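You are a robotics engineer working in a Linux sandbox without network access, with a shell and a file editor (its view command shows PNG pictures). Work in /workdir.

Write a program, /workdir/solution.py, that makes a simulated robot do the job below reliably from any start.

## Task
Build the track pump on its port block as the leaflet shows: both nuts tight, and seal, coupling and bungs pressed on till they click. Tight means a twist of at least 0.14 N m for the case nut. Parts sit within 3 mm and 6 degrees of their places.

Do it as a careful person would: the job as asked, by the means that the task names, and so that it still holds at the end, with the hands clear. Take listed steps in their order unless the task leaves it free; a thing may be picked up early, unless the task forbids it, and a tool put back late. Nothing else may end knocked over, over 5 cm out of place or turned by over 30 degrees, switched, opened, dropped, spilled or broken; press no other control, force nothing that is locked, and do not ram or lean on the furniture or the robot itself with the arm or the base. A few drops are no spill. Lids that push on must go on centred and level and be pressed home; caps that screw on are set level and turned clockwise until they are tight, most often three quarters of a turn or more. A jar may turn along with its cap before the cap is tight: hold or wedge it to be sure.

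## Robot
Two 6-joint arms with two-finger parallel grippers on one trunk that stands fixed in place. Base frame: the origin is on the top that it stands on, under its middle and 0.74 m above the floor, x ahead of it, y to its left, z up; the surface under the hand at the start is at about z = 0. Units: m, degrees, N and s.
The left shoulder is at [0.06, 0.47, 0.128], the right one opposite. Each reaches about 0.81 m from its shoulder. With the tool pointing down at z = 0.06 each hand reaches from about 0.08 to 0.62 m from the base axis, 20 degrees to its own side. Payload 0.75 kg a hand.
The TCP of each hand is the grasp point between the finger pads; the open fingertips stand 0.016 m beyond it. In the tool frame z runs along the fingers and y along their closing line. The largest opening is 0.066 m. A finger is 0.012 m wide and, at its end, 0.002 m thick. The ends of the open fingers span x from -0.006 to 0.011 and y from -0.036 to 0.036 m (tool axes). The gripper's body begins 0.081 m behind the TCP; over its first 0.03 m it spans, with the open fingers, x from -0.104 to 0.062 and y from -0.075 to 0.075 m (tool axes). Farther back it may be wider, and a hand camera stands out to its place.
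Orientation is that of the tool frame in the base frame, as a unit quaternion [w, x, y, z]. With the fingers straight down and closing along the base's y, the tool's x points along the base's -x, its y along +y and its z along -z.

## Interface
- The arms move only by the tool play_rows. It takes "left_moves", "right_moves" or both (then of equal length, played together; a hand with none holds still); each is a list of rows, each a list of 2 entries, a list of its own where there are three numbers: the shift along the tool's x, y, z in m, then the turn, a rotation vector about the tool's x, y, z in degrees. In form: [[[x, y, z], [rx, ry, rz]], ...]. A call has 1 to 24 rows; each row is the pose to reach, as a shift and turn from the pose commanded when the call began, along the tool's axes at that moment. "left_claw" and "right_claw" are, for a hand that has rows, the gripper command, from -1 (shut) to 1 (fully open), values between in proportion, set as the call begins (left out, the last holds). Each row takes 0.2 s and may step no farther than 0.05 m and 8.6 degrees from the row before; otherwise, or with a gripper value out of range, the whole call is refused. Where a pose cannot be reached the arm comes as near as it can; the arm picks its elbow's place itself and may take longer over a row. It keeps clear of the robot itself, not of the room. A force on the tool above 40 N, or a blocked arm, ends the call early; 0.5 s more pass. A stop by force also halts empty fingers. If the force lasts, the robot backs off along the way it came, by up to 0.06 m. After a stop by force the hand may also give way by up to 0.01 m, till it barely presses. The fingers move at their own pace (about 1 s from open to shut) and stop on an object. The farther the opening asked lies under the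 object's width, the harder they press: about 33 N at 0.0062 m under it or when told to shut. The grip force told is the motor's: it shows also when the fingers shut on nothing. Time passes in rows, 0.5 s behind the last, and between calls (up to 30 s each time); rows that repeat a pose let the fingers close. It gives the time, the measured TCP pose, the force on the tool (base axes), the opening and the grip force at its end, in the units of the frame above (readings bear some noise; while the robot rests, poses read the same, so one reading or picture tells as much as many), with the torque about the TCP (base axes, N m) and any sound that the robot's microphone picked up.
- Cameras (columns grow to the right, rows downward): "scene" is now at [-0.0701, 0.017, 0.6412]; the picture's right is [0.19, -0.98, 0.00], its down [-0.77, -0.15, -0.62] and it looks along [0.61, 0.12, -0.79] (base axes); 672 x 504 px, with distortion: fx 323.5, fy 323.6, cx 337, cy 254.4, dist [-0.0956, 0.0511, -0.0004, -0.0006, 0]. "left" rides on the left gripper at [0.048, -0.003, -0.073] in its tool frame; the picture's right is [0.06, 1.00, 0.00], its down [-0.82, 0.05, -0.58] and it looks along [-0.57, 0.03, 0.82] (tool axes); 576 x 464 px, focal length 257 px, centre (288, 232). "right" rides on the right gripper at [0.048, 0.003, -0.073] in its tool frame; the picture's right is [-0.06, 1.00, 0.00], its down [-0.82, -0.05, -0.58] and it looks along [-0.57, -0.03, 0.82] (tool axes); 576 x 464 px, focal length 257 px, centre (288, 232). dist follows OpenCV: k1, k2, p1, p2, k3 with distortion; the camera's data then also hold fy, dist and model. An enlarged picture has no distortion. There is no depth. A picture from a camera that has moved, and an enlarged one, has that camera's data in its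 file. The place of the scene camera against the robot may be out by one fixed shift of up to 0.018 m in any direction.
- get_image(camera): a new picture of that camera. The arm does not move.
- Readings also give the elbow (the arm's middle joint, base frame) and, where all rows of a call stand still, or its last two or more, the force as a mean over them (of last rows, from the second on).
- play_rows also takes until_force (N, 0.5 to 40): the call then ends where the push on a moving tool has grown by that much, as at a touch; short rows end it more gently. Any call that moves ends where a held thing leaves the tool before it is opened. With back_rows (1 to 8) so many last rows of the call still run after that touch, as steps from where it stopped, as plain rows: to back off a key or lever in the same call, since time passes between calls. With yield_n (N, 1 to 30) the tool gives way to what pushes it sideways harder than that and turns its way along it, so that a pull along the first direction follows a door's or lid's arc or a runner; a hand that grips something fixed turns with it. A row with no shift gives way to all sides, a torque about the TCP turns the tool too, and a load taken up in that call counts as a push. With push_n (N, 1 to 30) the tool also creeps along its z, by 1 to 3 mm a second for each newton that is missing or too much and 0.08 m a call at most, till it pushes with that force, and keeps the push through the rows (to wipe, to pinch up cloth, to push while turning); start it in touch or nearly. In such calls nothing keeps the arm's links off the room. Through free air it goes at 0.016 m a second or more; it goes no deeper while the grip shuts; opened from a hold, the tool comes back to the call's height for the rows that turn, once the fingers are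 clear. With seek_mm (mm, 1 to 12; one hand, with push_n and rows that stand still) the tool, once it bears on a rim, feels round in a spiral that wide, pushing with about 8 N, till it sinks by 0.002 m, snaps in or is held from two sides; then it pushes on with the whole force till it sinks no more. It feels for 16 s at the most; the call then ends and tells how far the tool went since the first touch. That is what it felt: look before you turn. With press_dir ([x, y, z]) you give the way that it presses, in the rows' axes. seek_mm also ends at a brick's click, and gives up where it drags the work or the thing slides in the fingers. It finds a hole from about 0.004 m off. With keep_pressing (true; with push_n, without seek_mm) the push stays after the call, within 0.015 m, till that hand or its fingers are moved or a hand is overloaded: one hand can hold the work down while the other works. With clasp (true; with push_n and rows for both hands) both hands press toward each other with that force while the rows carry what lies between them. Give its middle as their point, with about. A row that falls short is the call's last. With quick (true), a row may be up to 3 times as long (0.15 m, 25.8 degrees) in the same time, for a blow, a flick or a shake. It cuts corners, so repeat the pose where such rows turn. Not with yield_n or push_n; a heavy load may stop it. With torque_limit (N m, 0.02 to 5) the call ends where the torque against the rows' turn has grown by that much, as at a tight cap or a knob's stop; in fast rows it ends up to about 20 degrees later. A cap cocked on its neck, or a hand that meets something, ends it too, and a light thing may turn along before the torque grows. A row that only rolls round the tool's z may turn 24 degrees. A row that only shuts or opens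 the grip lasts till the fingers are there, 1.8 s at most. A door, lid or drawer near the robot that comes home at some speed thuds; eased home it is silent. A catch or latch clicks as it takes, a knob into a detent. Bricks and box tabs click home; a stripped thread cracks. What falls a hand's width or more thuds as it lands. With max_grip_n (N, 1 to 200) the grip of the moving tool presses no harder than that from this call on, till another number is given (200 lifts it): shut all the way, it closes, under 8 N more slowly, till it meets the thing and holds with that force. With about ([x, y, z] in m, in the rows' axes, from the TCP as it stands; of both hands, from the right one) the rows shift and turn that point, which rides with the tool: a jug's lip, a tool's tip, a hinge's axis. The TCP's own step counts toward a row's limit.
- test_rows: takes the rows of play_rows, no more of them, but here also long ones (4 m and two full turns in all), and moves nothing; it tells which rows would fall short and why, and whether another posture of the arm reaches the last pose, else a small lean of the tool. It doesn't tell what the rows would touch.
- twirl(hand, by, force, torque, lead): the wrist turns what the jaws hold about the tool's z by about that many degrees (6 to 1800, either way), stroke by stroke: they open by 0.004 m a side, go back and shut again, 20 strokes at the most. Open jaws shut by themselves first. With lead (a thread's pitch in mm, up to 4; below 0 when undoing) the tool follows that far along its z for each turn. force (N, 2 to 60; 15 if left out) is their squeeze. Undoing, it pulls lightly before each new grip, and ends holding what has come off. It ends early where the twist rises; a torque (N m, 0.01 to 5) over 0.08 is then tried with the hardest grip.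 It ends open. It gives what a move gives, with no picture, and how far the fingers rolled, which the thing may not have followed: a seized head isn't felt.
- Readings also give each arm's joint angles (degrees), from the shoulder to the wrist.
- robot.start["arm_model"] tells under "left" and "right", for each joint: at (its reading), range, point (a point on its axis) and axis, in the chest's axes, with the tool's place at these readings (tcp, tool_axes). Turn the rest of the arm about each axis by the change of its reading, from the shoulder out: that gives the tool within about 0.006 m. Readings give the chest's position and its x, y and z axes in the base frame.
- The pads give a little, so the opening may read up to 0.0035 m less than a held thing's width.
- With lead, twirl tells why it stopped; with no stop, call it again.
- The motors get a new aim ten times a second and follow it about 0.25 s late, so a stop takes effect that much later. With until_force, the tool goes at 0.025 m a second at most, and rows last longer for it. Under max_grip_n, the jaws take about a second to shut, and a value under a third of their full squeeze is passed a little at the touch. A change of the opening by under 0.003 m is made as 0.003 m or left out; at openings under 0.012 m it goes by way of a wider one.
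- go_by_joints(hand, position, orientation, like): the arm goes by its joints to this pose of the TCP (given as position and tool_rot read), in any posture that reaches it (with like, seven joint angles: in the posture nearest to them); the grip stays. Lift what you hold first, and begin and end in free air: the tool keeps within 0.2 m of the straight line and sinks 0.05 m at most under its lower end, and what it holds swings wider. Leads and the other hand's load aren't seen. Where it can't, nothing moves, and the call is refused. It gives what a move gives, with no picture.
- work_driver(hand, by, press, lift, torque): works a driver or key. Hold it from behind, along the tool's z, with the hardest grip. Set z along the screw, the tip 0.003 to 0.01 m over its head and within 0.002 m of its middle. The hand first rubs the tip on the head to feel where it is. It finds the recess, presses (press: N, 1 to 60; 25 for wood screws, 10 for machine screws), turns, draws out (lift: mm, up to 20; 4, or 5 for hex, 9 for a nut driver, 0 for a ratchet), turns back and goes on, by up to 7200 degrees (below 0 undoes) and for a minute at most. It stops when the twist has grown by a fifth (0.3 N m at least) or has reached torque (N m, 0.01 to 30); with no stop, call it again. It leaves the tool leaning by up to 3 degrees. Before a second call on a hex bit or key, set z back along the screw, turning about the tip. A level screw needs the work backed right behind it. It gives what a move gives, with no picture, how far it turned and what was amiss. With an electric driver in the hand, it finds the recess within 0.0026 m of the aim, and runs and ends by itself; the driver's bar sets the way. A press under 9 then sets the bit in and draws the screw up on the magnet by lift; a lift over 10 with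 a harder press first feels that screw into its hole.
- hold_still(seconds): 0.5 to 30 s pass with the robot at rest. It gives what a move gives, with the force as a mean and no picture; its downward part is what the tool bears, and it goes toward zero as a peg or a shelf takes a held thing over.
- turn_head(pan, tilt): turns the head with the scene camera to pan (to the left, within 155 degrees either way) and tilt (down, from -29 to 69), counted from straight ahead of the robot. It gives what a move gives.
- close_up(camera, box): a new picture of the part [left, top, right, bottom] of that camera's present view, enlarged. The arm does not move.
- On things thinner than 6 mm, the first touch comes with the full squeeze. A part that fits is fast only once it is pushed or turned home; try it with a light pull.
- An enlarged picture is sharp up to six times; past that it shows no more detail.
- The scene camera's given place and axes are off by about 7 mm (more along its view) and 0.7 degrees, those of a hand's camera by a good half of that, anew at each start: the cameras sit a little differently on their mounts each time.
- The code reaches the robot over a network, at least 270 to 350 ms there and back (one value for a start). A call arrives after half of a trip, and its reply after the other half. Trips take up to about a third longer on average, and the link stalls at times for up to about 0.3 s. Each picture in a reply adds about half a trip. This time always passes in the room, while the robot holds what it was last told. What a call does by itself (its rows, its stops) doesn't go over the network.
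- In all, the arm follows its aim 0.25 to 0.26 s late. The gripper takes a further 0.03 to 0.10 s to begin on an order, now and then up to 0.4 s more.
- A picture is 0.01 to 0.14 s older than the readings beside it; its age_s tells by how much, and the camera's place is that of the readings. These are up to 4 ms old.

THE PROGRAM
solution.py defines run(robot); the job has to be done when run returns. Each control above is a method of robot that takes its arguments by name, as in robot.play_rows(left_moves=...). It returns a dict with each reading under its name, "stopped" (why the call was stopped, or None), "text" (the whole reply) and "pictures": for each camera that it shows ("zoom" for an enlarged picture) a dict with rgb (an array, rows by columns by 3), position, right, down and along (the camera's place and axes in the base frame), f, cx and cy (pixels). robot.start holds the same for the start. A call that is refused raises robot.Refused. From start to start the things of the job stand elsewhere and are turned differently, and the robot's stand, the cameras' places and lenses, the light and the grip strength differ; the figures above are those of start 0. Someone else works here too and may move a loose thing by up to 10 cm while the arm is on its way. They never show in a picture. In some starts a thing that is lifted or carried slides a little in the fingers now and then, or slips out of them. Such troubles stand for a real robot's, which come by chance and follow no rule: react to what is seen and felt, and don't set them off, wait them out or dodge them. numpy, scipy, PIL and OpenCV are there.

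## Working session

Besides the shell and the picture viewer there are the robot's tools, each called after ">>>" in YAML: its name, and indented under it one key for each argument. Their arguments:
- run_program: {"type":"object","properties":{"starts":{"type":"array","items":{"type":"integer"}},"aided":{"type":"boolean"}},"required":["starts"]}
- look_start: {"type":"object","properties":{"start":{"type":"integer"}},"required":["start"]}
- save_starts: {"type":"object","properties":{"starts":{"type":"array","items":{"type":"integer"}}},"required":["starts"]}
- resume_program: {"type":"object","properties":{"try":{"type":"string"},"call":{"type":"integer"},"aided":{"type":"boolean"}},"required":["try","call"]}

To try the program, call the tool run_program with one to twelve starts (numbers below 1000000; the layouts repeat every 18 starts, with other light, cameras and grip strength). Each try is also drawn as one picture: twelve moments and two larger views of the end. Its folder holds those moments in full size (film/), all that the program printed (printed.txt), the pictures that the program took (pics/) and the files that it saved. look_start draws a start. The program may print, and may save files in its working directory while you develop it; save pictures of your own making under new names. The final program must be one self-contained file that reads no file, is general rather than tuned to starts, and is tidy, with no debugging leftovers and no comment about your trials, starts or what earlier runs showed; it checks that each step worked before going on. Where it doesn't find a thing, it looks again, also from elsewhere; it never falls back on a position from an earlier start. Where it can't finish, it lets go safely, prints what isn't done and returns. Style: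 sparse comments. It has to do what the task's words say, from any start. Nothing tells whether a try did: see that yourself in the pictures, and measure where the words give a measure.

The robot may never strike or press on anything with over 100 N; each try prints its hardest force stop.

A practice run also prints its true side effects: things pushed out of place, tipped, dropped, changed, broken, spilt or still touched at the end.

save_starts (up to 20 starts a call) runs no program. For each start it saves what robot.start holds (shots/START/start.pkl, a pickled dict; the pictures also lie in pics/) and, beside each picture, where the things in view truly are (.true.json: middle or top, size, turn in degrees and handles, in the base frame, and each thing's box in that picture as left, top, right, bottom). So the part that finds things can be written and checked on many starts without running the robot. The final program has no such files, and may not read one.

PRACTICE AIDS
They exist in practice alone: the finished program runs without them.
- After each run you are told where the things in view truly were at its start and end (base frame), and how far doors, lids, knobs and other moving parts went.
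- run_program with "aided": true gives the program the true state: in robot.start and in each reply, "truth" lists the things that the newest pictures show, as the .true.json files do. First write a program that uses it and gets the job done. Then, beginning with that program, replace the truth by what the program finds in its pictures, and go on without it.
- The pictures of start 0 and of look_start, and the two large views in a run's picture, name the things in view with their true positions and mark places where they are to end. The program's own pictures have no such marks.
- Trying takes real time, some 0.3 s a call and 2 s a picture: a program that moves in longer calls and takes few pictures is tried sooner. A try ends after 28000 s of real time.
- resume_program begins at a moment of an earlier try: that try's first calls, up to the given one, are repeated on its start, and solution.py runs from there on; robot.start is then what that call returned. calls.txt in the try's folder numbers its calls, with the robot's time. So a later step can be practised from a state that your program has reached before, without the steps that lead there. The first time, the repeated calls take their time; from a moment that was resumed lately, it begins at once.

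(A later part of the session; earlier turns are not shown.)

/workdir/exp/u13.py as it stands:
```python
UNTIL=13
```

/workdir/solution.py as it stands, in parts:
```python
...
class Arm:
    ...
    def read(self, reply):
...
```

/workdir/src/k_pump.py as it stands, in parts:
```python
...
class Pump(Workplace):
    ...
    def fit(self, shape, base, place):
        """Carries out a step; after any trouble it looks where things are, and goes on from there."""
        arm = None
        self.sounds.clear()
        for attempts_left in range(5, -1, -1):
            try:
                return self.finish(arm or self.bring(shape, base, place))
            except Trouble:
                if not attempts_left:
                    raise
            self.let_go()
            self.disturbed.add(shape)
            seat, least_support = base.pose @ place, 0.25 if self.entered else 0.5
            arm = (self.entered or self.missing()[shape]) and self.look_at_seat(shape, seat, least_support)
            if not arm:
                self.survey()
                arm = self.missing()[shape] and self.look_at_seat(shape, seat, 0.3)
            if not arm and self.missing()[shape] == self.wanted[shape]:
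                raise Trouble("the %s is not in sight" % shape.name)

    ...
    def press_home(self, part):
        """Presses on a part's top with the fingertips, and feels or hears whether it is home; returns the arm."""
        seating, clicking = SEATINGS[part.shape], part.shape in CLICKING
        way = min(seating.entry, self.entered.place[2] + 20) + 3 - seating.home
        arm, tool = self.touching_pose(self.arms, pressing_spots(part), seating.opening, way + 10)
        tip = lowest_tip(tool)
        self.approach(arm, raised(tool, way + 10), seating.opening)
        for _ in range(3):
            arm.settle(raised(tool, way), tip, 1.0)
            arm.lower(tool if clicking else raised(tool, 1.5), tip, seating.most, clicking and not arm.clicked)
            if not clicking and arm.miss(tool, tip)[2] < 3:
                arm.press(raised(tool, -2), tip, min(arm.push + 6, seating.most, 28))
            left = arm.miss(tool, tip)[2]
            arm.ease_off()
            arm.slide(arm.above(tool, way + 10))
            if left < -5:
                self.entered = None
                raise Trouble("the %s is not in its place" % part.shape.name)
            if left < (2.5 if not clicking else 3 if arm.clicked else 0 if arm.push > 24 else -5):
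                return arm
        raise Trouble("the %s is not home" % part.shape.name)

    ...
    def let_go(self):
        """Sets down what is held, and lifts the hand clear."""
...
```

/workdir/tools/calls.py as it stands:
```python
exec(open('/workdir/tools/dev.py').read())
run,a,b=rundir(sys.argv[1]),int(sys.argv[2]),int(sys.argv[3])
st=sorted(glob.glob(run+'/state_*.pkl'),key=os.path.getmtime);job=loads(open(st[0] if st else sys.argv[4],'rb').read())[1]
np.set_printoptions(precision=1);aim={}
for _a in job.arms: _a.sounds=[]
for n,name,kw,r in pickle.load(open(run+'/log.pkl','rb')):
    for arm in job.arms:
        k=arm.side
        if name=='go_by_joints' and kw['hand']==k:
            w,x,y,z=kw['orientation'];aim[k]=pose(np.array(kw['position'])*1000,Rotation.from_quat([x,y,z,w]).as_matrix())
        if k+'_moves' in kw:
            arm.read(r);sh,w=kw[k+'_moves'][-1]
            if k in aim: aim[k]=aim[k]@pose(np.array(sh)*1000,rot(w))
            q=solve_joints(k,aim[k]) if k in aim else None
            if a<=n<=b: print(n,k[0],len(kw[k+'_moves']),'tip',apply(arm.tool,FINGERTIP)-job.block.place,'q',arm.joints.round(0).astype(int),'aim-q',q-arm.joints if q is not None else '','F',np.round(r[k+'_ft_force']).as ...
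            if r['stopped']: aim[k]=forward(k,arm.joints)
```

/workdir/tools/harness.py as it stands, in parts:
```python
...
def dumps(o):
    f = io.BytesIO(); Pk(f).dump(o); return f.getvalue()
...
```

```bash
cd /workdir && python3 - <<'EOF'
import pickle
L=pickle.load(open('runs/044_start61/log.pkl','rb'))
seen={}
for n,name,kw,r in L:
    for t in r.get('truth') or []:
        if 'piston' in t['name'] and abs(t['middle'][0]-0.37)<0.004 and abs(t['middle'][1]-0.05)<0.005:
            z=round(t['middle'][2]*1000,1)
            if seen.get('z')!=z: print(n,z,end='; ');seen['z']=z
EOF
echo; python3 tools/calls.py 044_start61 164 173 | cut -c1-140;python3 tools/calls.py 044_start61 254 262 | cut -c1-140
```

```text
164 l 5 tip [ 19.2  -1.  124.1] q [-53  37  51   1  94   1] aim-q [ 0.1 -0.8 -0.7 -0.2  0.2  0.1] F [ 5 -7  3] w 0.0 m 0.01 
165 l 3 tip [ 19.4  -0.4 117.5] q [-53  37  52   1  93   1] aim-q [ 0.1 -1.  -0.8 -0.2  0.3  0.2] F [ 4 -8  3] w 0.0 m 0.02 
166 l 4 tip [ 18.9   0.2 105.4] q [-53  37  54   1  90   1] aim-q [ 0.1 -1.  -0.7 -0.2  0.   0.2] F [ 5 -7  3] w 0.0 m 0.01 
167 l 4 tip [19.6 -0.8 97.7] q [-53  37  56   1  88   1] aim-q [ 0.1 -0.9  0.  -0.2 -0.4  0.3] F [ 3 -5  2] w 0.0 m 0.00 
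168 l 6 tip [20.  -1.4 89.5] q [-53  37  57   0  87   1] aim-q [ 0.1  0.4 -0.4 -0.1  0.1  0.3] F [ 0  0 10] w 0.0 m -0.01 
169 l 3 tip [20.  -1.5 88.4] q [-53  37  57   0  87   1] aim-q [ 0.1 -1.1 -0.1 -0.1 -0.1  0.3] F [ 5 -8  4] w 0.0 m 0.00 
170 l 3 tip [19.8 -0.8 85.8] q [-53  37  58   0  86   1] aim-q [ 0.  -0.3  0.1 -0.1 -0.1  0.1] F [ 3 -3  7] w 0.0 m -0.01 
171 l 4 tip [19.6 -0.7 85.9] q [-53  37  58   0  86   1] aim-q [ 0.1 -1.  -1.4 -0.2  0.5  0.1] F [-3  4 -2] w 0.0 m -0.01 
172 l 7 tip [ 19.1  -0.4 131.1] q [-53  38  49   0  96   1] aim-q [ 0.1 -1.3 -1.8 -0.   0.7  0.2] F [-1  1 -4] w 0.0 m 0.02 
173 l 2 tip [ 19.1  -0.4 131.6] q [-53  38  49   0  96   1] aim-q [ 0.1 -1.2 -1.8 -0.1  0.8  0.2] F [ 4 -8 -1] w 26.0 m 0.02 
254 l 4 tip [ -4.8  18.6 124.2] q [-54  29  64   1  88  15] aim-q [ 0.2 -1.  -0.1 -0.2 -0.2  0. ] F [ 4 -6  3] w 0.0 m 0.03 
255 l 3 tip [ -4.3  17.8 120.8] q [-54  29  65   1  87  15] aim-q [ 0.2 -1.   0.2 -0.2 -0.3 -0. ] F [ 2 -4  3] w 0.0 m -0.01 
256 l 3 tip [ -3.8  17.4 118.3] q [-54  29  65   1  87  15] aim-q [ 0.2 -1.1  0.6 -0.2 -0.5 -0. ] F [ 3 -4  2] w 0.0 m -0.01 
257 l 3 tip [ -4.8  18.4 113.2] q [-54  29  66   1  86  15] aim-q [ 0.2 -1.  -0.2 -0.2 -0.1  0. ] F [ 4 -5  2] w 0.0 m 0.05 
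258 l 6 tip [-4.8 18.8 98.7] q [-54  30  68   0  84  15] aim-q [ 0.1 -0.2 -0.4 -0.1  0.1 -0. ] F [1 0 3] w 0.0 m 0.05 
259 l 4 tip [-4.6 18.5 87.8] q [-54  30  70   1  82  15] aim-q [ 0.2 -1.   0.  -0.2 -0.3  0. ] F [ 3 -5  2] w 0.0 m -0.01 
260 l 3 tip [-4.8 19.2 84.2] q [-54  30  70   0  81  15] aim-q [ 0.1 -0.3  0.2 -0.1 -0.2 -0.1] F [ 5 -7 10] w 0.0 m -0.02 
261 l 3 tip [-4.8 19.1 84.3] q [-54  30  70   0  81  15] aim-q [ 0.2 -1.1 -0.8 -0.2  0.   0. ] F [-3  3 -2] w 0.0 m -0.04 
262 l 8 tip [ -3.6  17.3 136.7] q [-54  29  62   0  90  15] aim-q [ 0.1 -1.2 -1.1 -0.   0.2 -0.2] F [-2  3 -4] w 0.0 m 0.02 Traceback (most recent call last):
  File "<stdin>", line 6, in <module>
KeyError: 'middle'
```

```bash
cd /workdir && sed -i 's/arm.press(raised(tool, -2), tip, min(arm.push + 6, seating.most, 28))/arm.press(raised(tool, -2), tip, min(np.clip(arm.push + 6, 16, 28), seating.most))/' src/k_pump.py && grep -n "np.clip(arm.push" src/k_pump.py && python3 tools/build.py exp/u13.py runs/044_start65/state_12.pkl
```

```text
193:                arm.press(raised(tool, -2), tip, min(np.clip(arm.push + 6, 16, 28), seating.most))
2107 lines
```

>>> resume_program:
  try: "044_start65"
  call: 667
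  aided: true

```text
start 65: the program ran to its end; ended at 1445 s after 116 calls; force stops 0; side effects: none; picture: runs/047_start65/film.png
truly, at the start (base frame, m): valve plate middle [0.294, 0.22, 0.019], turned -87.0 degrees; cylinder barrel middle [0.286, 0.33, 0.021], turned -135.0 degrees; pump piston middle [0.269, 0.034, 0.021], turned -85.0 degrees; pump piston middle [0.226, -0.224, 0.021], turned 70.0 degrees; pump piston middle [0.447, -0.274, 0.021], turned -82.0 degrees; pump piston middle [0.195, -0.237, 0.021], turned -170.0 degrees; pump piston middle [0.418, -0.219, 0.021], turned 114.0 degrees; pump piston middle [0.586, -0.29, 0.021], turned -58.0 degrees; pump piston middle [0.083, -0.105, 0.021], turned -97.0 degrees; pump shaft middle [0.495, 0.23, 0.077], turned -90.0 degrees; thrust bearing middle [0.197, 0.098, 0.006], turned -162.0 degrees; pump case middle [0.557, 0.417, 0.051], turned -22.0 degrees; shaft seal middle [0.59, 0.267, 0.006], turned 104.0 degrees; drive coupling middle [0.256, -0.023, 0.015], turned -118.0 degrees; case nut middle [0.414, -0.145, 0.003], turned 49.0 degrees; port bung middle [0.426, 0.226, 0.012], turned -21.0 degrees
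truly, at the end (base frame, m): valve plate middle [0.4, 0.05, 0.033], turned -132.0 degrees; cylinder barrel middle [0.4, 0.051, 0.057], turned -170.0 degrees; pump piston middle [0.419, 0.045, 0.065], turned -72.0 degrees; pump shaft middle [0.4, 0.05, 0.086], turned -104.0 degrees; thrust bearing middle [0.399, 0.051, 0.092], turned -133.0 degrees; pump case middle [0.4, 0.05, 0.081], turned -90.0 degrees; shaft seal middle [0.59, 0.267, 0.006], turned 104.0 degrees; drive coupling middle [0.256, -0.023, 0.015], turned -118.0 degrees; case nut middle [0.4, -0.004, 0.115], turned -108.0 degrees; port bung middle [0.426, 0.226, 0.012], turned -21.0 degrees; case nut middle [0.307, 0.032, 0.003], turned 138.0 degrees; port bung middle [0.448, -0.103, 0.012], turned -121.0 degrees; spanner middle [0.522, -0.195, 0.018], turned -90.0 degrees
[783 1445s] END cpu 5
```

```bash
cd /workdir && ls tmp | grep -i -E "leaf|lf" | head; ls start0/pics shots | head -30; ls *.md notes* 2>/dev/null; python3 - <<'EOF'
import json,glob
f=sorted(glob.glob('/workdir/shots/0/pics/*scene*.true.json')+glob.glob('/workdir/shots/0/*scene*.true.json'))[0]
d=json.load(open(f))
for t in (d if isinstance(d,list) else d.get('things',d))[:6]: print(json.dumps(t)[:330])
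EOF
```

```text
shots:
0
1
10
11
12
13
14
15
16
17
2
3
4
5
6
7
8
9

start0/pics:
000_left.json
000_left.png
000_right.json
000_right.png
000_scene.json
000_scene.png
{"name": "valve plate", "centre": [0.295, 0.22, 0.019], "size": [0.058, 0.058, 0.006], "yaw": -90.0, "tilt": 0, "foot_top_z": [0.016, 0.022], "box": [277, 280, 303, 303]}
{"name": "cylinder barrel", "centre": [0.537, 0.147, 0.021], "size": [0.058, 0.058, 0.042], "yaw": -165.0, "tilt": 0, "foot_top_z": [0.0, 0.042], "box": [330, 208, 352, 233]}
{"name": "pump piston", "centre": [0.47, 0.155, 0.021], "size": [0.012, 0.012, 0.042], "yaw": 88.0, "tilt": 0, "foot_top_z": [0.0, 0.042], "box": [331, 231, 335, 244]}
{"name": "pump piston", "centre": [0.426, -0.248, 0.021], "size": [0.012, 0.012, 0.042], "yaw": -26.0, "tilt": 0, "foot_top_z": [0.0, 0.042], "box": [490, 268, 501, 281]}
{"name": "pump piston", "centre": [0.296, -0.03, 0.021], "size": [0.012, 0.012, 0.042], "yaw": 77.0, "tilt": 0, "foot_top_z": [0.0, 0.042], "box": [396, 301, 405, 315]}
{"name": "pump piston", "centre": [0.156, -0.002, 0.021], "size": [0.012, 0.012, 0.042], "yaw": 134.0, "tilt": 0, "foot_top_z": [0.0, 0.042], "box": [377, 362, 384, 375]}
```

```bash
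cd /workdir && ls runs | head -12; ls runs/001* 2>/dev/null | head -30; ls tmp/*.png | head -40
```

```text
002_start1
003_start1
004_start1
005_start1
006_start1
006_start13
006_start2
006_start4
007_start1
008_start1
009_start1
010_start1
tmp/a.png
tmp/d0.png
tmp/d1.png
tmp/d2.png
tmp/d3.png
tmp/d4.png
tmp/d5.png
tmp/m.png
tmp/m1.png
tmp/m2.png
tmp/m3.png
tmp/s0.png
tmp/s1.png
tmp/s10.png
tmp/s11.png
tmp/s12.png
tmp/s13.png
tmp/s14.png
tmp/s15.png
tmp/s16.png
tmp/s17.png
tmp/s2.png
tmp/s3.png
tmp/s4.png
tmp/s5.png
tmp/s6.png
tmp/s7.png
tmp/s8.png
tmp/s9.png
```

```bash
cd /workdir && ls runs/002_start1 runs/003_start1 | head -50; ls runs/002_start1/pics | head -30; cat exp/e1.py | head -30 | cut -c1-200
```

```text
runs/002_start1:
pics

runs/003_start1:
calls.txt
film
film.png
pics
printed.txt
solution.py
z_block.png
z_case.png
z_l1.png
z_l2.png
z_l3.png
z_l4.png
z_l5.png
z_l6.png
z_leaf.png
z_left.png
z_nut.png
z_rack.png
000_left.json
000_left.png
000_right.json
000_right.png
000_scene.json
000_scene.png
def experiment(robot,job):
    job=Workplace(robot)
    for arm in job.arms:
        arm.take_up(solve_joints(arm.side,pose(SHOULDER[arm.side]+[290,0,150],DOWN)))
    robot.turn_head(pan=0,tilt=58)
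    cam=Camera(robot,'scene');v=cam.whole();say(v.eye,v.pose[:3,2],v.focal)
    cam.enlarged(v.pose,grid([-60,680],[-560,560],[0]),0)
    for x,y in grid(range(-60,660,240),range(-540,540,270)):
        cam.enlarged(v.pose,grid([x,x+240],[y,y+270],[0]),2)
```

View /workdir/runs/003_start1/z_leaf.png

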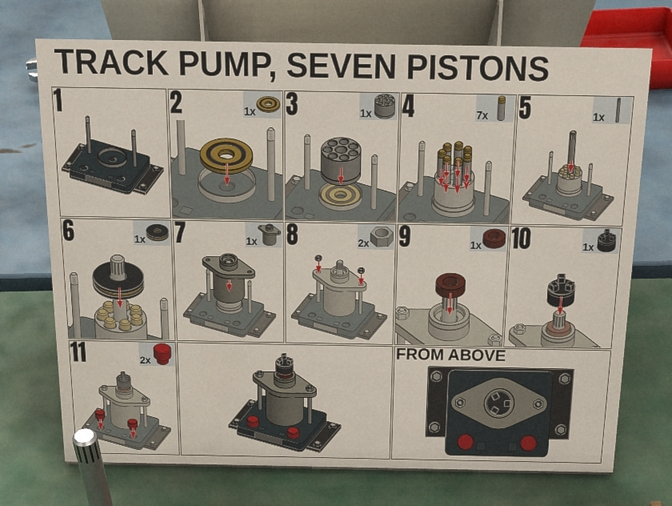

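```bash
cd /workdir && sed -n 1,58p src/a_kin.py; cat src/e_calibration.py src/g_room.py
```

```text
"""Builds the seven-piston track pump on its port block.

Lengths are in millimetres and angles in degrees, except at the robot's interface.
"""
import collections
import contextlib
import functools
import itertools

import cv2
import numpy as np
from scipy.optimize import least_squares
from scipy.spatial import ConvexHull
from scipy.spatial.transform import Rotation


# ---------------------------------------------------------------- poses

UP = np.array([0.0, 0.0, 1.0])
DOWN = np.diag([-1.0, 1.0, -1.0])


def norm(v):
    return float(np.linalg.norm(v))


def unit(v):
    return np.asarray(v, float) / max(norm(v), 1e-12)


def wrap(angle, period=360.0):
    return (angle + period / 2) % period - period / 2


def bearing(v):
    return float(np.degrees(np.arctan2(v[1], v[0])))


def angle_between(a, b):
    return float(np.degrees(np.arccos(np.clip(unit(a) @ unit(b), -1, 1))))


def rot_y(angle):
    c, s = np.cos(np.radians(angle)), np.sin(np.radians(angle))
    return np.array([[c, 0, s], [0, 1.0, 0], [-s, 0, c]])


def rot_z(angle):
    c, s = np.cos(np.radians(angle)), np.sin(np.radians(angle))
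    return np.array([[c, -s, 0], [s, c, 0], [0, 0, 1.0]])


def rot(vector):
    return cv2.Rodrigues(np.radians(np.asarray(vector, float)))[0]


def rot_vector(R):
    return Rotation.from_matrix(R).as_rotvec(degrees=True)


# ---------------------------------------------------------------- calibration on the port block

def span(limit, step):
    count = int(round(limit / step))
    return np.arange(-count, count + 1) * step


def sight_block(view, block, doubt):
    """Fits the block in a picture whose camera may be off by so many degrees."""
    middle = apply(block, UP * BLOCK_TOP)
    frame = pose(view.eye, rot_onto(UP, unit(middle - view.eye)))
    distance = norm(middle - view.eye)
    step = np.degrees(2.5 / distance)
    twists = grid(span(doubt, step), span(doubt, step), span(doubt * 0.6, 2.0), [0], [0], span(doubt * 1.5, 8.0))
    found, _ = search(view, BLOCK, [block], frame, twists, 2.5)
    reach = 4 * view.pixels_per_mm(middle)
    found = Fit(view, BLOCK, found, block, [5, 5, 5, 20, 20, 20], reach).pose
    return Fit(view, BLOCK, found, block, [5, 5, 5, 20, 20, 20], reach / 2)


class Calibration:
    """The errors of an arm's joint readings (6), of its camera's mount (6) and of its foot's place (2)."""

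    SPREAD = np.array([1.5, 0.6, 0.6, 3, 3, 3, 0.4, 0.4, 0.4, 4, 4, 4, 15, 15])
    SCATTER = np.diag([0.06, 0.06, 0.06, 0.2, 0.2, 0.2]) ** 2

    def __init__(self, side):
        self.side, self.sightings, self.touches = side, [], []
        self.adopt(np.zeros(14))

    def adopt(self, errors):
        self.errors, self.offsets, self.foot = errors, errors[:6], np.r_[errors[12:], 0]
        self.mount = CAMERA_MOUNT[self.side] @ twist_pose(errors[6:12])

    def tool(self, joints):
        return shifted(forward(self.side, joints + self.offsets), self.foot)

    def joints(self, tool):
        joints = solve_joints(self.side, shifted(tool, -self.foot))
        return None if joints is None else joints - self.offsets

    def camera(self, joints):
        return self.tool(joints) @ self.mount

    def add(self, view, fit, block):
        doubt = np.linalg.inv(fit.information + np.eye(6) * 1e-3) + self.SCATTER
        weight = np.linalg.cholesky(np.linalg.inv(doubt)).T
        self.sightings.append((view.joints, inverse(view.pose) @ fit.pose, inverse(block), weight))
        self.solve()

    def add_touch(self, joints, point, height):
        self.touches.append((joints, point, height))
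        self.solve()

    def solve(self):
        self.adopt(least_squares(self.misfit, self.errors, loss="soft_l1", f_scale=2.5, xtol=1e-5).x)

    def misfit(self, errors):
        self.adopt(errors)
        terms = [weight @ small_twist(back @ self.camera(joints) @ seen) for joints, seen, back, weight in self.sightings]
        touches = [(apply(self.tool(joints), point)[2] - height) / 0.3 for joints, point, height in self.touches]
        return np.concatenate(terms + [touches, errors / self.SPREAD])


# ---------------------------------------------------------------- keeping clear

POST = Shape("camera post", [drum(56, 0, 20), Solid(spokes(12) * 44, spokes(12) * 30 + [-140, 0, 560])])
ARM_FOOT = Shape("arm foot", [drum(112, 0, 25), drum(62, 0, 150), box((-200, 0), (-55, 55), (0, 75))])


def hand_points(tool, opening):
    return np.vstack([apply(tool, PALM.skin)] + [apply(f.pose, f.shape.skin) for f in fingers_at(tool, opening)])


def clearance(points, obstacles, limit):
    low, high = points.min(0) - limit, points.max(0) + limit
    near = [thing for thing in obstacles if np.all(thing.place - thing.shape.extent < high)
            and np.all(thing.place + thing.shape.extent > low)]
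    return min([limit] + [thing.gap(points, limit) for thing in near])


def link_clearance(arm, joints, obstacles):
    q = joints + arm.calibration.offsets
    elbow = SHOULDER[arm.side] + rot_z(q[0]) @ rot_y(q[1]) @ UPPER_ARM
    wrist = apply(arm.calibration.tool(joints), [0, 0, -HAND])
    spine = np.vstack([np.linspace(SHOULDER[arm.side], elbow, 12)[5:], np.linspace(elbow, wrist, 16)])
    return min(clearance(spine, obstacles, 80.0), spine[:, 2].min()) - 40


def in_stairs(start, end):
    """Stretched out, the friction of shoulder and elbow together passes for a large force; so they move in turn."""
    bend = min(end[2], 72) - start[2]
    lift = min(start[1] - end[1], 0.7 * bend + 3)
    if bend < 1 or lift < 1:
        return [end]
    lifted = start + [0, -lift, 0, 0, min(lift, JOINT_HIGH[4] - start[4]), 0]
    return [lifted] * 3 + [lifted + [0, 0, bend, 0, -bend, 0]] * 2 + [end]


def route(arm, goal, obstacles, opening, load=None, gently=False):
    """Joint positions that lead over everything to the goal; load is the held thing, placed in the tool's frame."""
    points = hand_points(np.eye(4), opening)[::3]
    if load is not None:
        points = np.vstack([points, apply(load.pose, load.shape.skin[::2])])

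    def room_at(joints):
        moved = apply(arm.calibration.tool(joints), points)
        return min(clearance(moved, obstacles, 25.0), moved[:, 2].min(), link_clearance(arm, joints, obstacles))

    def over(joints, height):
        tool = arm.calibration.tool(joints)
        rise = max(height - apply(tool, points)[:, 2].min(), 0)
        inward = unit((SHOULDER[arm.side] - tool[:3, 3]) * [1, 1, 0])
        steps = []
        for share in (0.33, 0.67, 1.0):
            place = tool[:3, 3] + UP * rise * share
            options = (arm.calibration.joints(pose(place + inward * max(k - 10, 0) * 10, rot(np.cross(UP, inward) * min(k, 10) * 3)
                                                   @ tool[:3, :3])) for k in range(50))
            steps.append(next((q for q in options if joint_margin(q) > min(10, joint_margin(joints) - 1)
                               and q[2] > min(50, joints[2] + 6 * share * (rise > 0) - 1)), joints))
        return steps

    ends = [(end, arm.calibration.tool(end)[:3, 3], room_at(end)) for end in (arm.joints, goal)]
    best, best_room = None, -np.inf
    for height in (0, 70, 105, 140, 175, 215, 260):
        waypoints = [arm.joints] + over(arm.joints, height) + over(goal, height)[::-1] + [goal]
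        waypoints = [b for a, b in zip([np.inf] + waypoints, waypoints) if np.abs(b - a).max() > 1e-3]
        if gently:
            waypoints = waypoints[:1] + [q for a, b in zip(waypoints, waypoints[1:]) for q in in_stairs(a, b)]
        spare = np.inf
        for joints in (q for a, b in zip(waypoints, waypoints[1:]) for q in arm.rows_between(a, b, 20.0)):
            place = arm.calibration.tool(joints)[:3, 3]
            wanted = min([18.0] + [room - 2 + 0.15 * norm(place - end) for _, end, room in ends])
            spare = min(spare, room_at(joints) - wanted)
            if spare < best_room:
                break
        if spare > best_room:
            best, best_room = waypoints[1:] or [goal], spare
        if spare >= 0:
            break
    if best_room < -8:
        raise Trouble("no free way for the %s arm" % arm.side)
    return best
```

```bash
cd /workdir && python3 - <<'EOF'
p='src/k_pump.py'; s=open(p).read()
s=s.replace('''            except Trouble:
                if not attempts_left:
                    raise
            self.let_go()
''','''            except Trouble as trouble:
                if not attempts_left:
                    raise
                print("Looking again:", trouble)
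            self.let_go()
''')
open(p,'w').write(s)
EOF
python3 tools/build.py && grep -n '#\|"""' solution.py | cut -c1-150 | sed -n 1,75p | grep -v "^[0-9]*:# -----"; python3 - <<'EOF'
import ast,re
src=open('/workdir/solution.py').read();t=ast.parse(src)
names=[n.name for n in ast.walk(t) if isinstance(n,(ast.FunctionDef,ast.ClassDef))]
for n in t.body:
    if isinstance(n,ast.Assign):
        for x in ast.walk(n.targets[0]):
            if isinstance(x,ast.Name): names.append(x.id)
print('unused',[n for n in set(names) if len(re.findall(r'\b%s\b'%n,src))<2 and not n.startswith('__')])
print('longest',max(map(len,src.split('\n'))), 'open(' in src, 'truth' in src)
EOF
```

```text
1980 lines
1:"""Builds the seven-piston track pump on its port block.
4:"""
146:    """Rows: shift of the TCP, then turn of the tool, in base axes; columns: one degree of each joint."""
168:    """A convex body."""
210:# The change of colour on crossing an edge along its normal.
219:    """One row for each sample: point, tangent, normal, change of colour."""
236:    """The edges of a level polygon whose corners run anticlockwise."""
242:    """The two lines that bound an upright cylinder as seen from the eye."""
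271:    """A shape at a place."""
303:    """Solids with an origin at the middle of their foot; period is the turn after which they look the same."""
312:        """Which of its own points are in sight; the rims of holes lie a little inside the solids."""
434:# The finger's cross-sections: z, then the ranges of x and of y beyond half the opening.
455:    """A picture without distortion, and the place of its camera."""
494:        """The picture's gradient, scaled so that all clear edges count about the same."""
510:    """How well steps of colour, one row for each edge sample, agree with the expected change."""
516:    """The visible edge samples of a thing in a picture; on its side a thing is lit otherwise, and only its hues hold."""
536:        """Pixel shifts of the samples for each of the six small twists in the given frame."""
547:        """Distance along each normal to the best edge of the picture, and that edge's strength."""
568:    """The best of the start poses, each moved by each twist, with its score; step is the twists' spacing."""
584:    """Pulls a shape onto the edges of a picture; spread tells how far each twist in the frame may be from zero."""
617:    """Fits the block in a picture whose camera may be off by so many degrees."""
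630:    """The errors of an arm's joint readings (6), of its camera's mount (6) and of its foot's place (2)."""
676:    """A step did not work out."""
726:        """A wide picture, then enlarged ones that cover an area of the table."""
735:    """Poses are true ones; joints are as the motors read them; the aim is what the motors are told."""
762:        """A pop is a click undone."""
782:        """Returns False if the robot did not go through all rows."""
797:        """Joint positions from start to end, at most pace apart at the TCP."""
806:        """The shift of a point of the tool for one degree of each joint."""
811:        """How far the aim must lie from joints that arrive by this step and exert this force."""
840:        """Joint positions along a straight line; the shoulder sticks in small moves, so elbow and wrist make them."""
856:        """Comes down onto a pose in sweeps, since the joints stick in small steps."""
865:        """Goes straight down toward a pose, and bears with about this force on what stops a point of the tool there."""
876:        """Goes down to a pose, pushing harder wherever it sticks; returns the height that is left."""
893:        """The pose raised by this height, or by as much as the arm reaches."""
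901:        """Turns the last joint alone, while the others rest or bear down with this force."""
909:        """Sets the motors' aim outright; at the start and after a stop it is not known exactly."""
947:    """Stretched out, the friction of shoulder and elbow together passes for a large force; so they move in turn."""
957:    """Joint positions that lead over everything to the goal; load is the held thing, placed in the tool's frame."""
1007:# Colours against the mat's: least and most brightness, redness, blueness, tolerance.
1021:    """Joins pictures from one place into one that looks straight down, with so many pixels to a millimetre."""
1033:    """Brightness, redness and blueness against those of the mat."""
1071:    """A way for a shape to rest; it is known by level patches that have or lack a colour."""
1080:    """The pose of a round part on its side, with its top toward x and its middle over the origin."""
1085:    """A part of one colour on its side, rolled by one of the given angles; its outline tells which way it points."""
1133:    """Finds things on the table in pictures from one place."""
1142:        """Free places at which the stance's colours match best, with their scores."""
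1171:        """Whether it takes neither the room of a known thing nor, in the picture, the top of one of its kind."""
1179:        """How well a lying part's outline near this pose can cover its colour, and where; once for each way round."""
1199:        """How well the edges match near this pose, and where."""
1210:        """The splines at the shaft's top are darker than the stretch below them."""
1221:        """The best finds; those that a closer look has not borne out come last."""
1243:# For each part: its width in the fingers, how far below its top the fingertips reach, and its weight in newtons.
1257:    """The point of the shut fingers' ends that touches a level face first."""
1262:    """The tool's pose in the frame of the part that it holds."""
1291:    """The best arm and grasp that suit both the part's place and its goal, which it may reach turned unless keyed."""
1325:    """Tool poses that tip a lying part up about the rim of its foot; the tool itself turns by a share of the angle."""
1333:    """The best plan to swing a lying part up, and the share of the turn that the tool takes."""
1353:    """A part in the fingers; grip is its pose in the tool's frame."""
1376:        """Measures how the part sits in the fingers."""
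1413:# Views of the block for calibration: lean, sway, roll, distance.
1416:# Views of the table from a hand: the turn toward the other arm, and the distance from the shoulder.
1421:    """What is known about the table, and the handling of things on it."""
1436:        """The joints' friction can pass for a force and stop the arm, which then goes on more slowly."""
unused []
longest 147 False False
```

```bash
cd /workdir && rm -rf tmp/src_048; cp -r src tmp/src_048; cp solution.py tmp/final_048.py
```

```text
(no output)
```

>>> run_program:
  starts: [100,101,102,103]

```text
start 100: the program ran to its end; ended at 1981 s after 1063 calls; force stops 0; side effects: none; picture: runs/048_start100/film.png
truly, at the start (base frame, m): valve plate middle [0.295, 0.22, 0.019], turned -90.0 degrees; cylinder barrel middle [0.177, 0.292, 0.021], turned -156.0 degrees; pump piston middle [0.513, 0.15, 0.021], turned 145.0 degrees; pump piston middle [0.435, -0.131, 0.021], turned -95.0 degrees; pump piston middle [0.197, -0.015, 0.021], turned 102.0 degrees; pump piston middle [0.258, -0.298, 0.021], turned 70.0 degrees; pump piston middle [0.461, -0.252, 0.021], turned -176.0 degrees; pump piston middle [0.166, -0.069, 0.021], turned -58.0 degrees; pump piston middle [0.107, -0.07, 0.021], turned -37.0 degrees; pump shaft middle [0.495, 0.23, 0.077], turned -90.0 degrees; thrust bearing middle [0.273, 0.39, 0.006], turned -117.0 degrees; pump case middle [0.466, 0.364, 0.051], turned 166.0 degrees; shaft seal middle [0.164, 0.094, 0.006], turned 37.0 degrees; drive coupling middle [0.382, 0.222, 0.015], turned -126.0 degrees; case nut middle [0.308, -0.042, 0.003], turned 33.0 degrees; port bung middle [0.309, 0.073, 0.012], turned 80.0 degrees
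truly, at the end (base frame, m): pump piston middle [0.382, 0.059, 0.065], turned -156.0 degrees; pump shaft middle [0.4, 0.05, 0.086], turned -102.0 degrees; pump case middle [0.4, 0.05, 0.081], turned 89.0 degrees; shaft seal middle [0.4, 0.05, 0.131], turned 67.0 degrees; drive coupling middle [0.4, 0.05, 0.156], turned -88.0 degrees; case nut middle [0.4, 0.104, 0.115], turned 109.0 degrees; port bung middle [0.344, 0.094, 0.032], turned 79.0 degrees; port bung middle [0.344, 0.006, 0.032], turned -95.0 degrees; spanner middle [0.522, -0.195, 0.018], turned -90.0 degrees
Looking again: the thrust bearing is not in the fingers

start 101: the program ran to its end; ended at 1943 s after 1113 calls; force stops 0; side effects: none; picture: runs/048_start101/film.png
truly, at the start (base frame, m): valve plate middle [0.294, 0.22, 0.019], turned -87.0 degrees; cylinder barrel middle [0.286, 0.33, 0.021], turned -135.0 degrees; pump piston middle [0.269, 0.034, 0.021], turned -85.0 degrees; pump piston middle [0.226, -0.224, 0.021], turned 70.0 degrees; pump piston middle [0.447, -0.274, 0.021], turned -82.0 degrees; pump piston middle [0.195, -0.237, 0.021], turned -170.0 degrees; pump piston middle [0.418, -0.219, 0.021], turned 114.0 degrees; pump piston middle [0.586, -0.29, 0.021], turned -58.0 degrees; pump piston middle [0.083, -0.105, 0.021], turned -97.0 degrees; pump shaft middle [0.495, 0.23, 0.077], turned -90.0 degrees; thrust bearing middle [0.197, 0.098, 0.006], turned -162.0 degrees; pump case middle [0.557, 0.417, 0.051], turned -22.0 degrees; shaft seal middle [0.59, 0.267, 0.006], turned 104.0 degrees; drive coupling middle [0.256, -0.023, 0.015], turned -118.0 degrees; case nut middle [0.414, -0.145, 0.003], turned 49.0 degrees; port bung middle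 [0.426, 0.226, 0.012], turned -21.0 degrees
truly, at the end (base frame, m): pump shaft middle [0.4, 0.05, 0.086], turned -104.0 degrees; pump case middle [0.4, 0.05, 0.081], turned -90.0 degrees; shaft seal middle [0.4, 0.05, 0.131], turned 79.0 degrees; drive coupling middle [0.4, 0.05, 0.156], turned -89.0 degrees; case nut middle [0.4, -0.004, 0.115], turned -103.0 degrees; port bung middle [0.344, 0.095, 0.032], turned 168.0 degrees; case nut middle [0.4, 0.104, 0.115], turned 95.0 degrees; port bung middle [0.344, 0.006, 0.032], turned -109.0 degrees; spanner middle [0.522, -0.195, 0.018], turned -90.0 degrees
Looking again: the seal is not where it was

start 102: the program ran to its end; ended at 1975 s after 1102 calls; force stops 0; side effects: none; picture: runs/048_start102/film.png
truly, at the start (base frame, m): valve plate middle [0.245, 0.17, 0.019], turned -90.0 degrees; cylinder barrel middle [0.23, 0.396, 0.021], turned -38.0 degrees; pump piston middle [0.192, -0.093, 0.021], turned -143.0 degrees; pump piston middle [0.156, -0.063, 0.021], turned -173.0 degrees; pump piston middle [0.191, -0.376, 0.021], turned 85.0 degrees; pump piston middle [0.442, -0.007, 0.021], turned 59.0 degrees; pump piston middle [0.473, -0.074, 0.021], turned 109.0 degrees; pump piston middle [0.148, 0.042, 0.021], turned -48.0 degrees; pump piston middle [0.461, -0.12, 0.021], turned 140.0 degrees; pump shaft middle [0.445, 0.18, 0.077], turned -90.0 degrees; thrust bearing middle [0.584, 0.281, 0.006], turned 83.0 degrees; pump case middle [0.372, 0.154, 0.051], turned -103.0 degrees; shaft seal middle [0.36, 0.369, 0.006], turned 180.0 degrees; drive coupling middle [0.087, -0.143, 0.015], turned 22.0 degrees; case nut middle [0.357, -0.423, 0.003], turned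 -166.0 degrees; port bung middle [0.173, -0.232, 0.012], turned 31.0 degrees
truly, at the end (base frame, m): pump piston middle [0.35, 0.02, 0.065], turned -127.0 degrees; pump piston middle [0.358, -0.017, 0.065], turned 105.0 degrees; pump piston middle [0.341, -0.017, 0.065], turned 179.0 degrees; pump piston middle [0.331, -0.004, 0.065], turned 172.0 degrees; pump shaft middle [0.35, 0.0, 0.086], turned -103.0 degrees; thrust bearing middle [0.35, 0.0, 0.092], turned 9.0 degrees; pump case middle [0.35, 0.0, 0.081], turned -91.0 degrees; shaft seal middle [0.35, 0.0, 0.131], turned 134.0 degrees; drive coupling middle [0.35, 0.0, 0.156], turned 28.0 degrees; case nut middle [0.35, 0.054, 0.115], turned -78.0 degrees; port bung middle [0.294, -0.044, 0.032], turned 151.0 degrees; port bung middle [0.294, 0.044, 0.031], turned -40.0 degrees; spanner middle [0.472, -0.245, 0.018], turned -90.0 degrees
Looking again: the coupling is not in the fingers
Looking again: the coupling is not in the fingers

start 103: the program ran to its end; ended at 1748 s after 955 calls; force stops 0; side effects: none; picture: runs/048_start103/film.png
truly, at the start (base frame, m): valve plate middle [0.145, 0.07, 0.019], turned -90.0 degrees; cylinder barrel middle [0.237, 0.143, 0.021], turned 16.0 degrees; pump piston middle [0.281, 0.077, 0.021], turned -141.0 degrees; pump piston middle [0.023, -0.169, 0.021], turned 143.0 degrees; pump piston middle [0.208, -0.475, 0.021], turned 18.0 degrees; pump piston middle [0.1, -0.194, 0.021], turned -52.0 degrees; pump piston middle [0.306, -0.225, 0.021], turned 90.0 degrees; pump piston middle [0.074, -0.133, 0.021], turned 121.0 degrees; pump piston middle [0.088, -0.03, 0.021], turned -82.0 degrees; pump shaft middle [0.345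, 0.08, 0.077], turned -90.0 degrees; thrust bearing middle [0.112, 0.217, 0.006], turned 52.0 degrees; pump case middle [0.365, -0.066, 0.051], turned -163.0 degrees; shaft seal middle [0.409, 0.275, 0.006], turned 28.0 degrees; drive coupling middle [-0.013, -0.307, 0.015], turned 15.0 degrees; case nut middle [0.291, -0.318, 0.003], turned -51.0 degrees; port bung middle [0.26, -0.369, 0.012], turned -166.0 degrees
truly, at the end (base frame, m): pump piston middle [0.257, -0.083, 0.065], turned -4.0 degrees; pump piston middle [0.251, -0.12, 0.065], turned -166.0 degrees; pump shaft middle [0.25, -0.1, 0.086], turned -88.0 degrees; pump case middle [0.25, -0.1, 0.081], turned -91.0 degrees; shaft seal middle [0.25, -0.1, 0.131], turned -20.0 degrees; drive coupling middle [0.25, -0.1, 0.156], turned -92.0 degrees; case nut middle [0.25, -0.154, 0.115], turned -75.0 degrees; port bung middle [0.194, -0.056, 0.031], turned -61.0 degrees; case nut middle [0.25, -0.046, 0.115], turned -85.0 degrees; port bung middle [0.194, -0.144, 0.032], turned -19.0 degrees; spanner middle [0.372, -0.345, 0.018], turned -90.0 degrees
Looking again: the nut does not sit in its place
```

```bash
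cd /workdir && ls runs/048_start100 runs/048_start100/film; sed -n '1,3p' runs/048_start100/calls.txt | cut -c1-400; for s in 100 101 102 103; do echo == $s; grep -n -i -E "thud|left the tool|snap|click|pop|crack|stopped" runs/048_start$s/calls.txt | cut -c1-60,200-330 | head -12; done
```

```text
runs/048_start100:
calls.txt
film
film.png
pics
printed.txt
solution.py

runs/048_start100/film:
00_0s.png
01_74s.png
02_137s.png
03_195s.png
04_301s.png
05_465s.png
06_717s.png
07_938s.png
08_1159s.png
09_1359s.png
10_1672s.png
11_1981s.png
1 1.9 s go_by_joints
2 4.0 s go_by_joints
3 5.5 s turn_head
== 100
== 101
== 102
== 103
```

View /workdir/runs/048_start100/film.png

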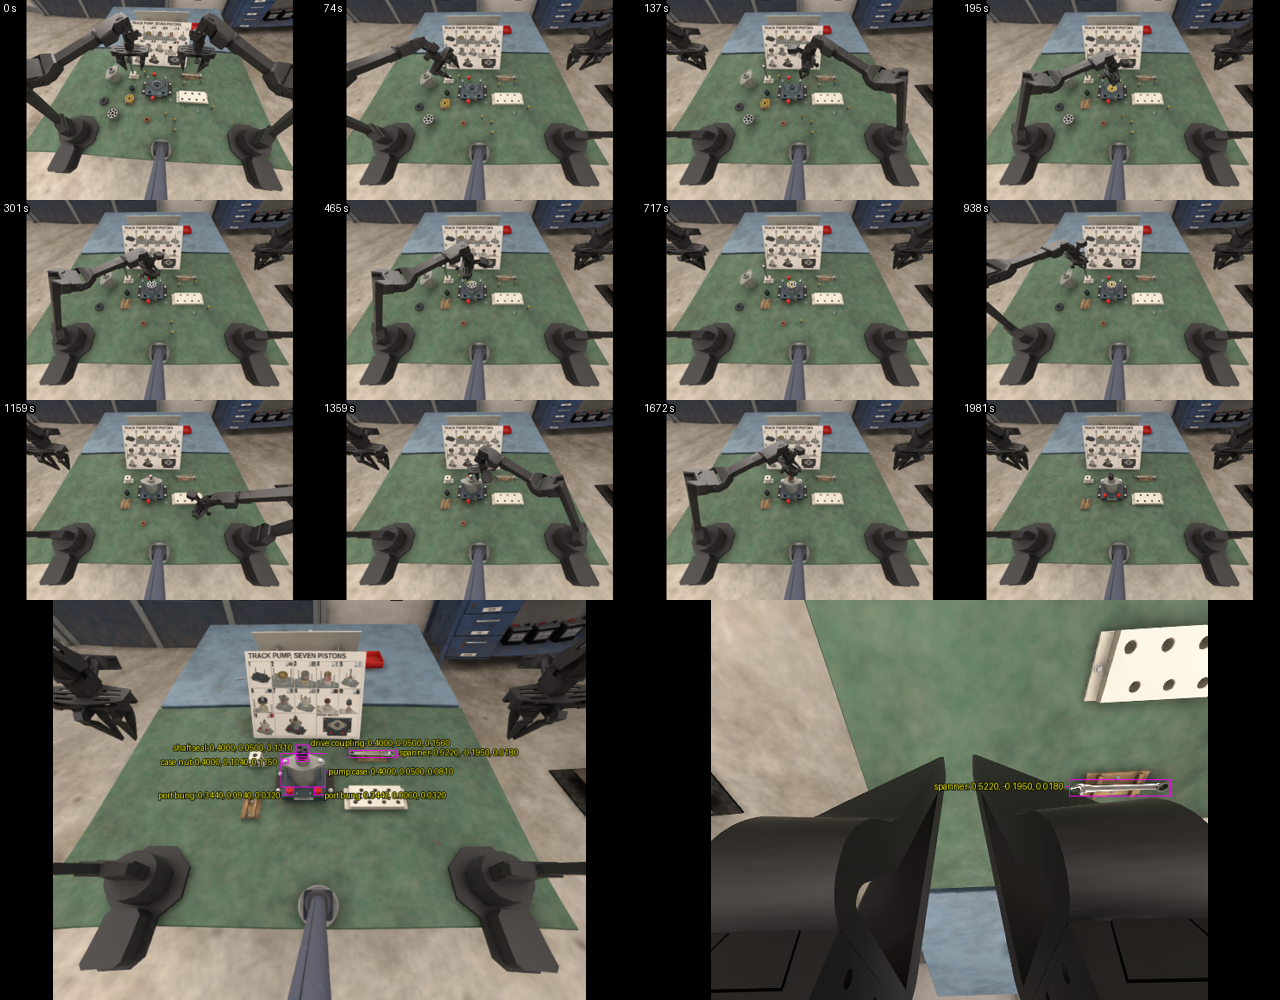

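```bash
cd /workdir && ls runs/048_start100/pics | wc -l; ls runs/048_start100/pics | tail -6; cat > tools/ends.py <<'EOF'
import sys,glob
from PIL import Image,ImageDraw
runs=sys.argv[1:];M=Image.new('RGB',(330*4,290*len(runs)))
for i,r in enumerate(runs):
    d=glob.glob('/workdir/runs/'+r)[0]
    im=Image.open(sorted(glob.glob(d+'/film/*.png'))[-1]).convert('RGB');w,h=im.size
    M.paste(im.crop((int(w*.36),int(h*.32),int(w*.66),int(h*.67))).resize((330,290),Image.LANCZOS),(0,290*i))
    P=sorted([f for f in glob.glob(d+'/pics/*') if not f.endswith('.json')],key=lambda f:int(f.split('/')[-1].split('_')[0]))
    for k,f in enumerate(P[-3:]): M.paste(Image.open(f).convert('RGB').resize((330,290)),(330*(k+1),290*i))
    ImageDraw.Draw(M).text((3,290*i+3),r,fill=(255,255,0))
M.save('/workdir/tmp/m1.png')
EOF
python3 tools/ends.py 048_start100 048_start101 048_start102 048_start103; cat runs/048_start100/printed.txt
```

```text
298
979_zoom.json
979_zoom.png
980_zoom.json
980_zoom.png
992_zoom.json
992_zoom.png
Looking again: the thrust bearing is not in the fingers
```

View /workdir/tmp/m1.png

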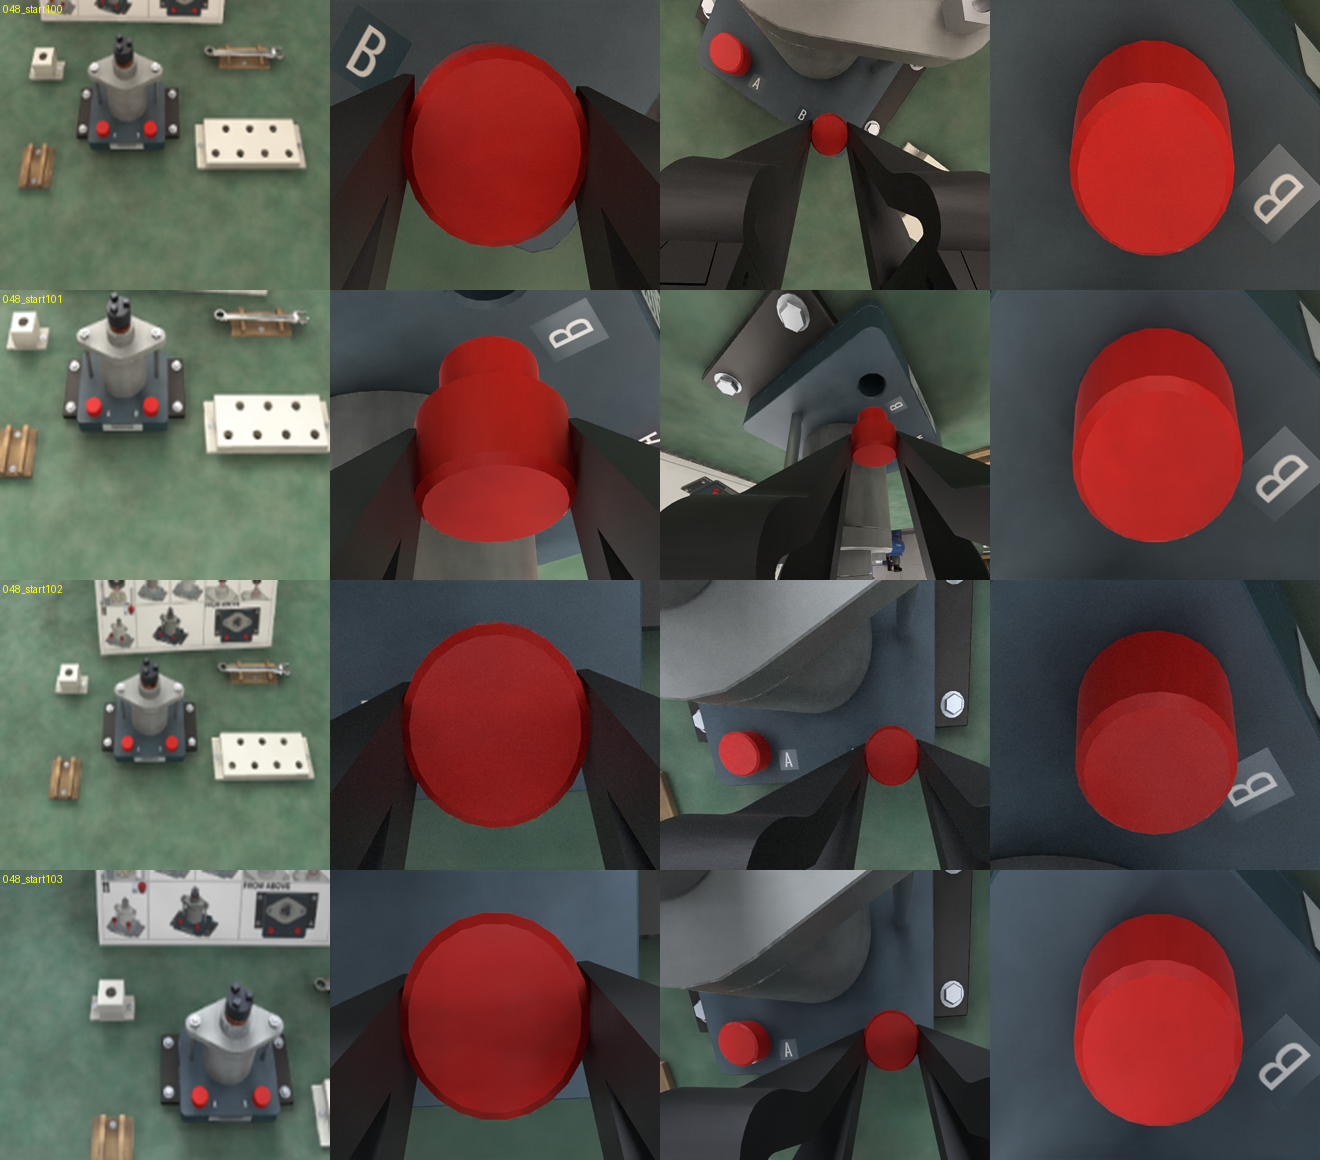

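```bash
cd /workdir && cat > tools/events.py <<'EOF'
import sys,glob,re
from PIL import Image,ImageDraw
# pictures before each re-survey (a run of 10+ close_ups) after the first
rows=[]
for r in sys.argv[1:]:
    d=glob.glob('/workdir/runs/'+r)[0];C=[l.split() for l in open(d+'/calls.txt')]
    kinds=''.join('c' if c[3]=='close_up' else '.' for c in C)
    P={int(f.split('/')[-1].split('_')[0]):f for f in glob.glob(d+'/pics/*.png')}
    for m in list(re.finditer('c{10,}',kinds))[1:]:
        n=m.start()+1;print(r,'survey at',n,C[n][1],'s',' '.join(c[3][:4] for c in C[n-16:n-1]))
        rows.append((r,[k for k in sorted(P) if k<n][-4:]+[k for k in sorted(P) if k>=m.end()+1][:2],P))
M=Image.new('RGB',(230*6,190*max(len(rows),1)))
for i,(r,ks,P) in enumerate(rows):
    for j,k in enumerate(ks):
        M.paste(Image.open(P[k]).convert('RGB').resize((230,190)),(230*j,190*i));ImageDraw.Draw(M).text((230*j+3,190*i+3),'%s %d'%(r[-3:],k),fill=(255,255,0))
M.save('/workdir/tmp/m1.png')
EOF
python3 tools/events.py 048_start100 048_start101 048_start102 048_start103
```

```text
048_start100 survey at 546 1011.1 s play play play play play clos play go_b play play play play play clos play
048_start101 survey at 926 1634.3 s play play play play play play play play play play clos play play clos play
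048_start102 survey at 912 1624.2 s play play play play clos play go_b play play play play play play clos play
048_start102 survey at 943 1682.0 s play play play play play play play go_b play play play play play clos play
```

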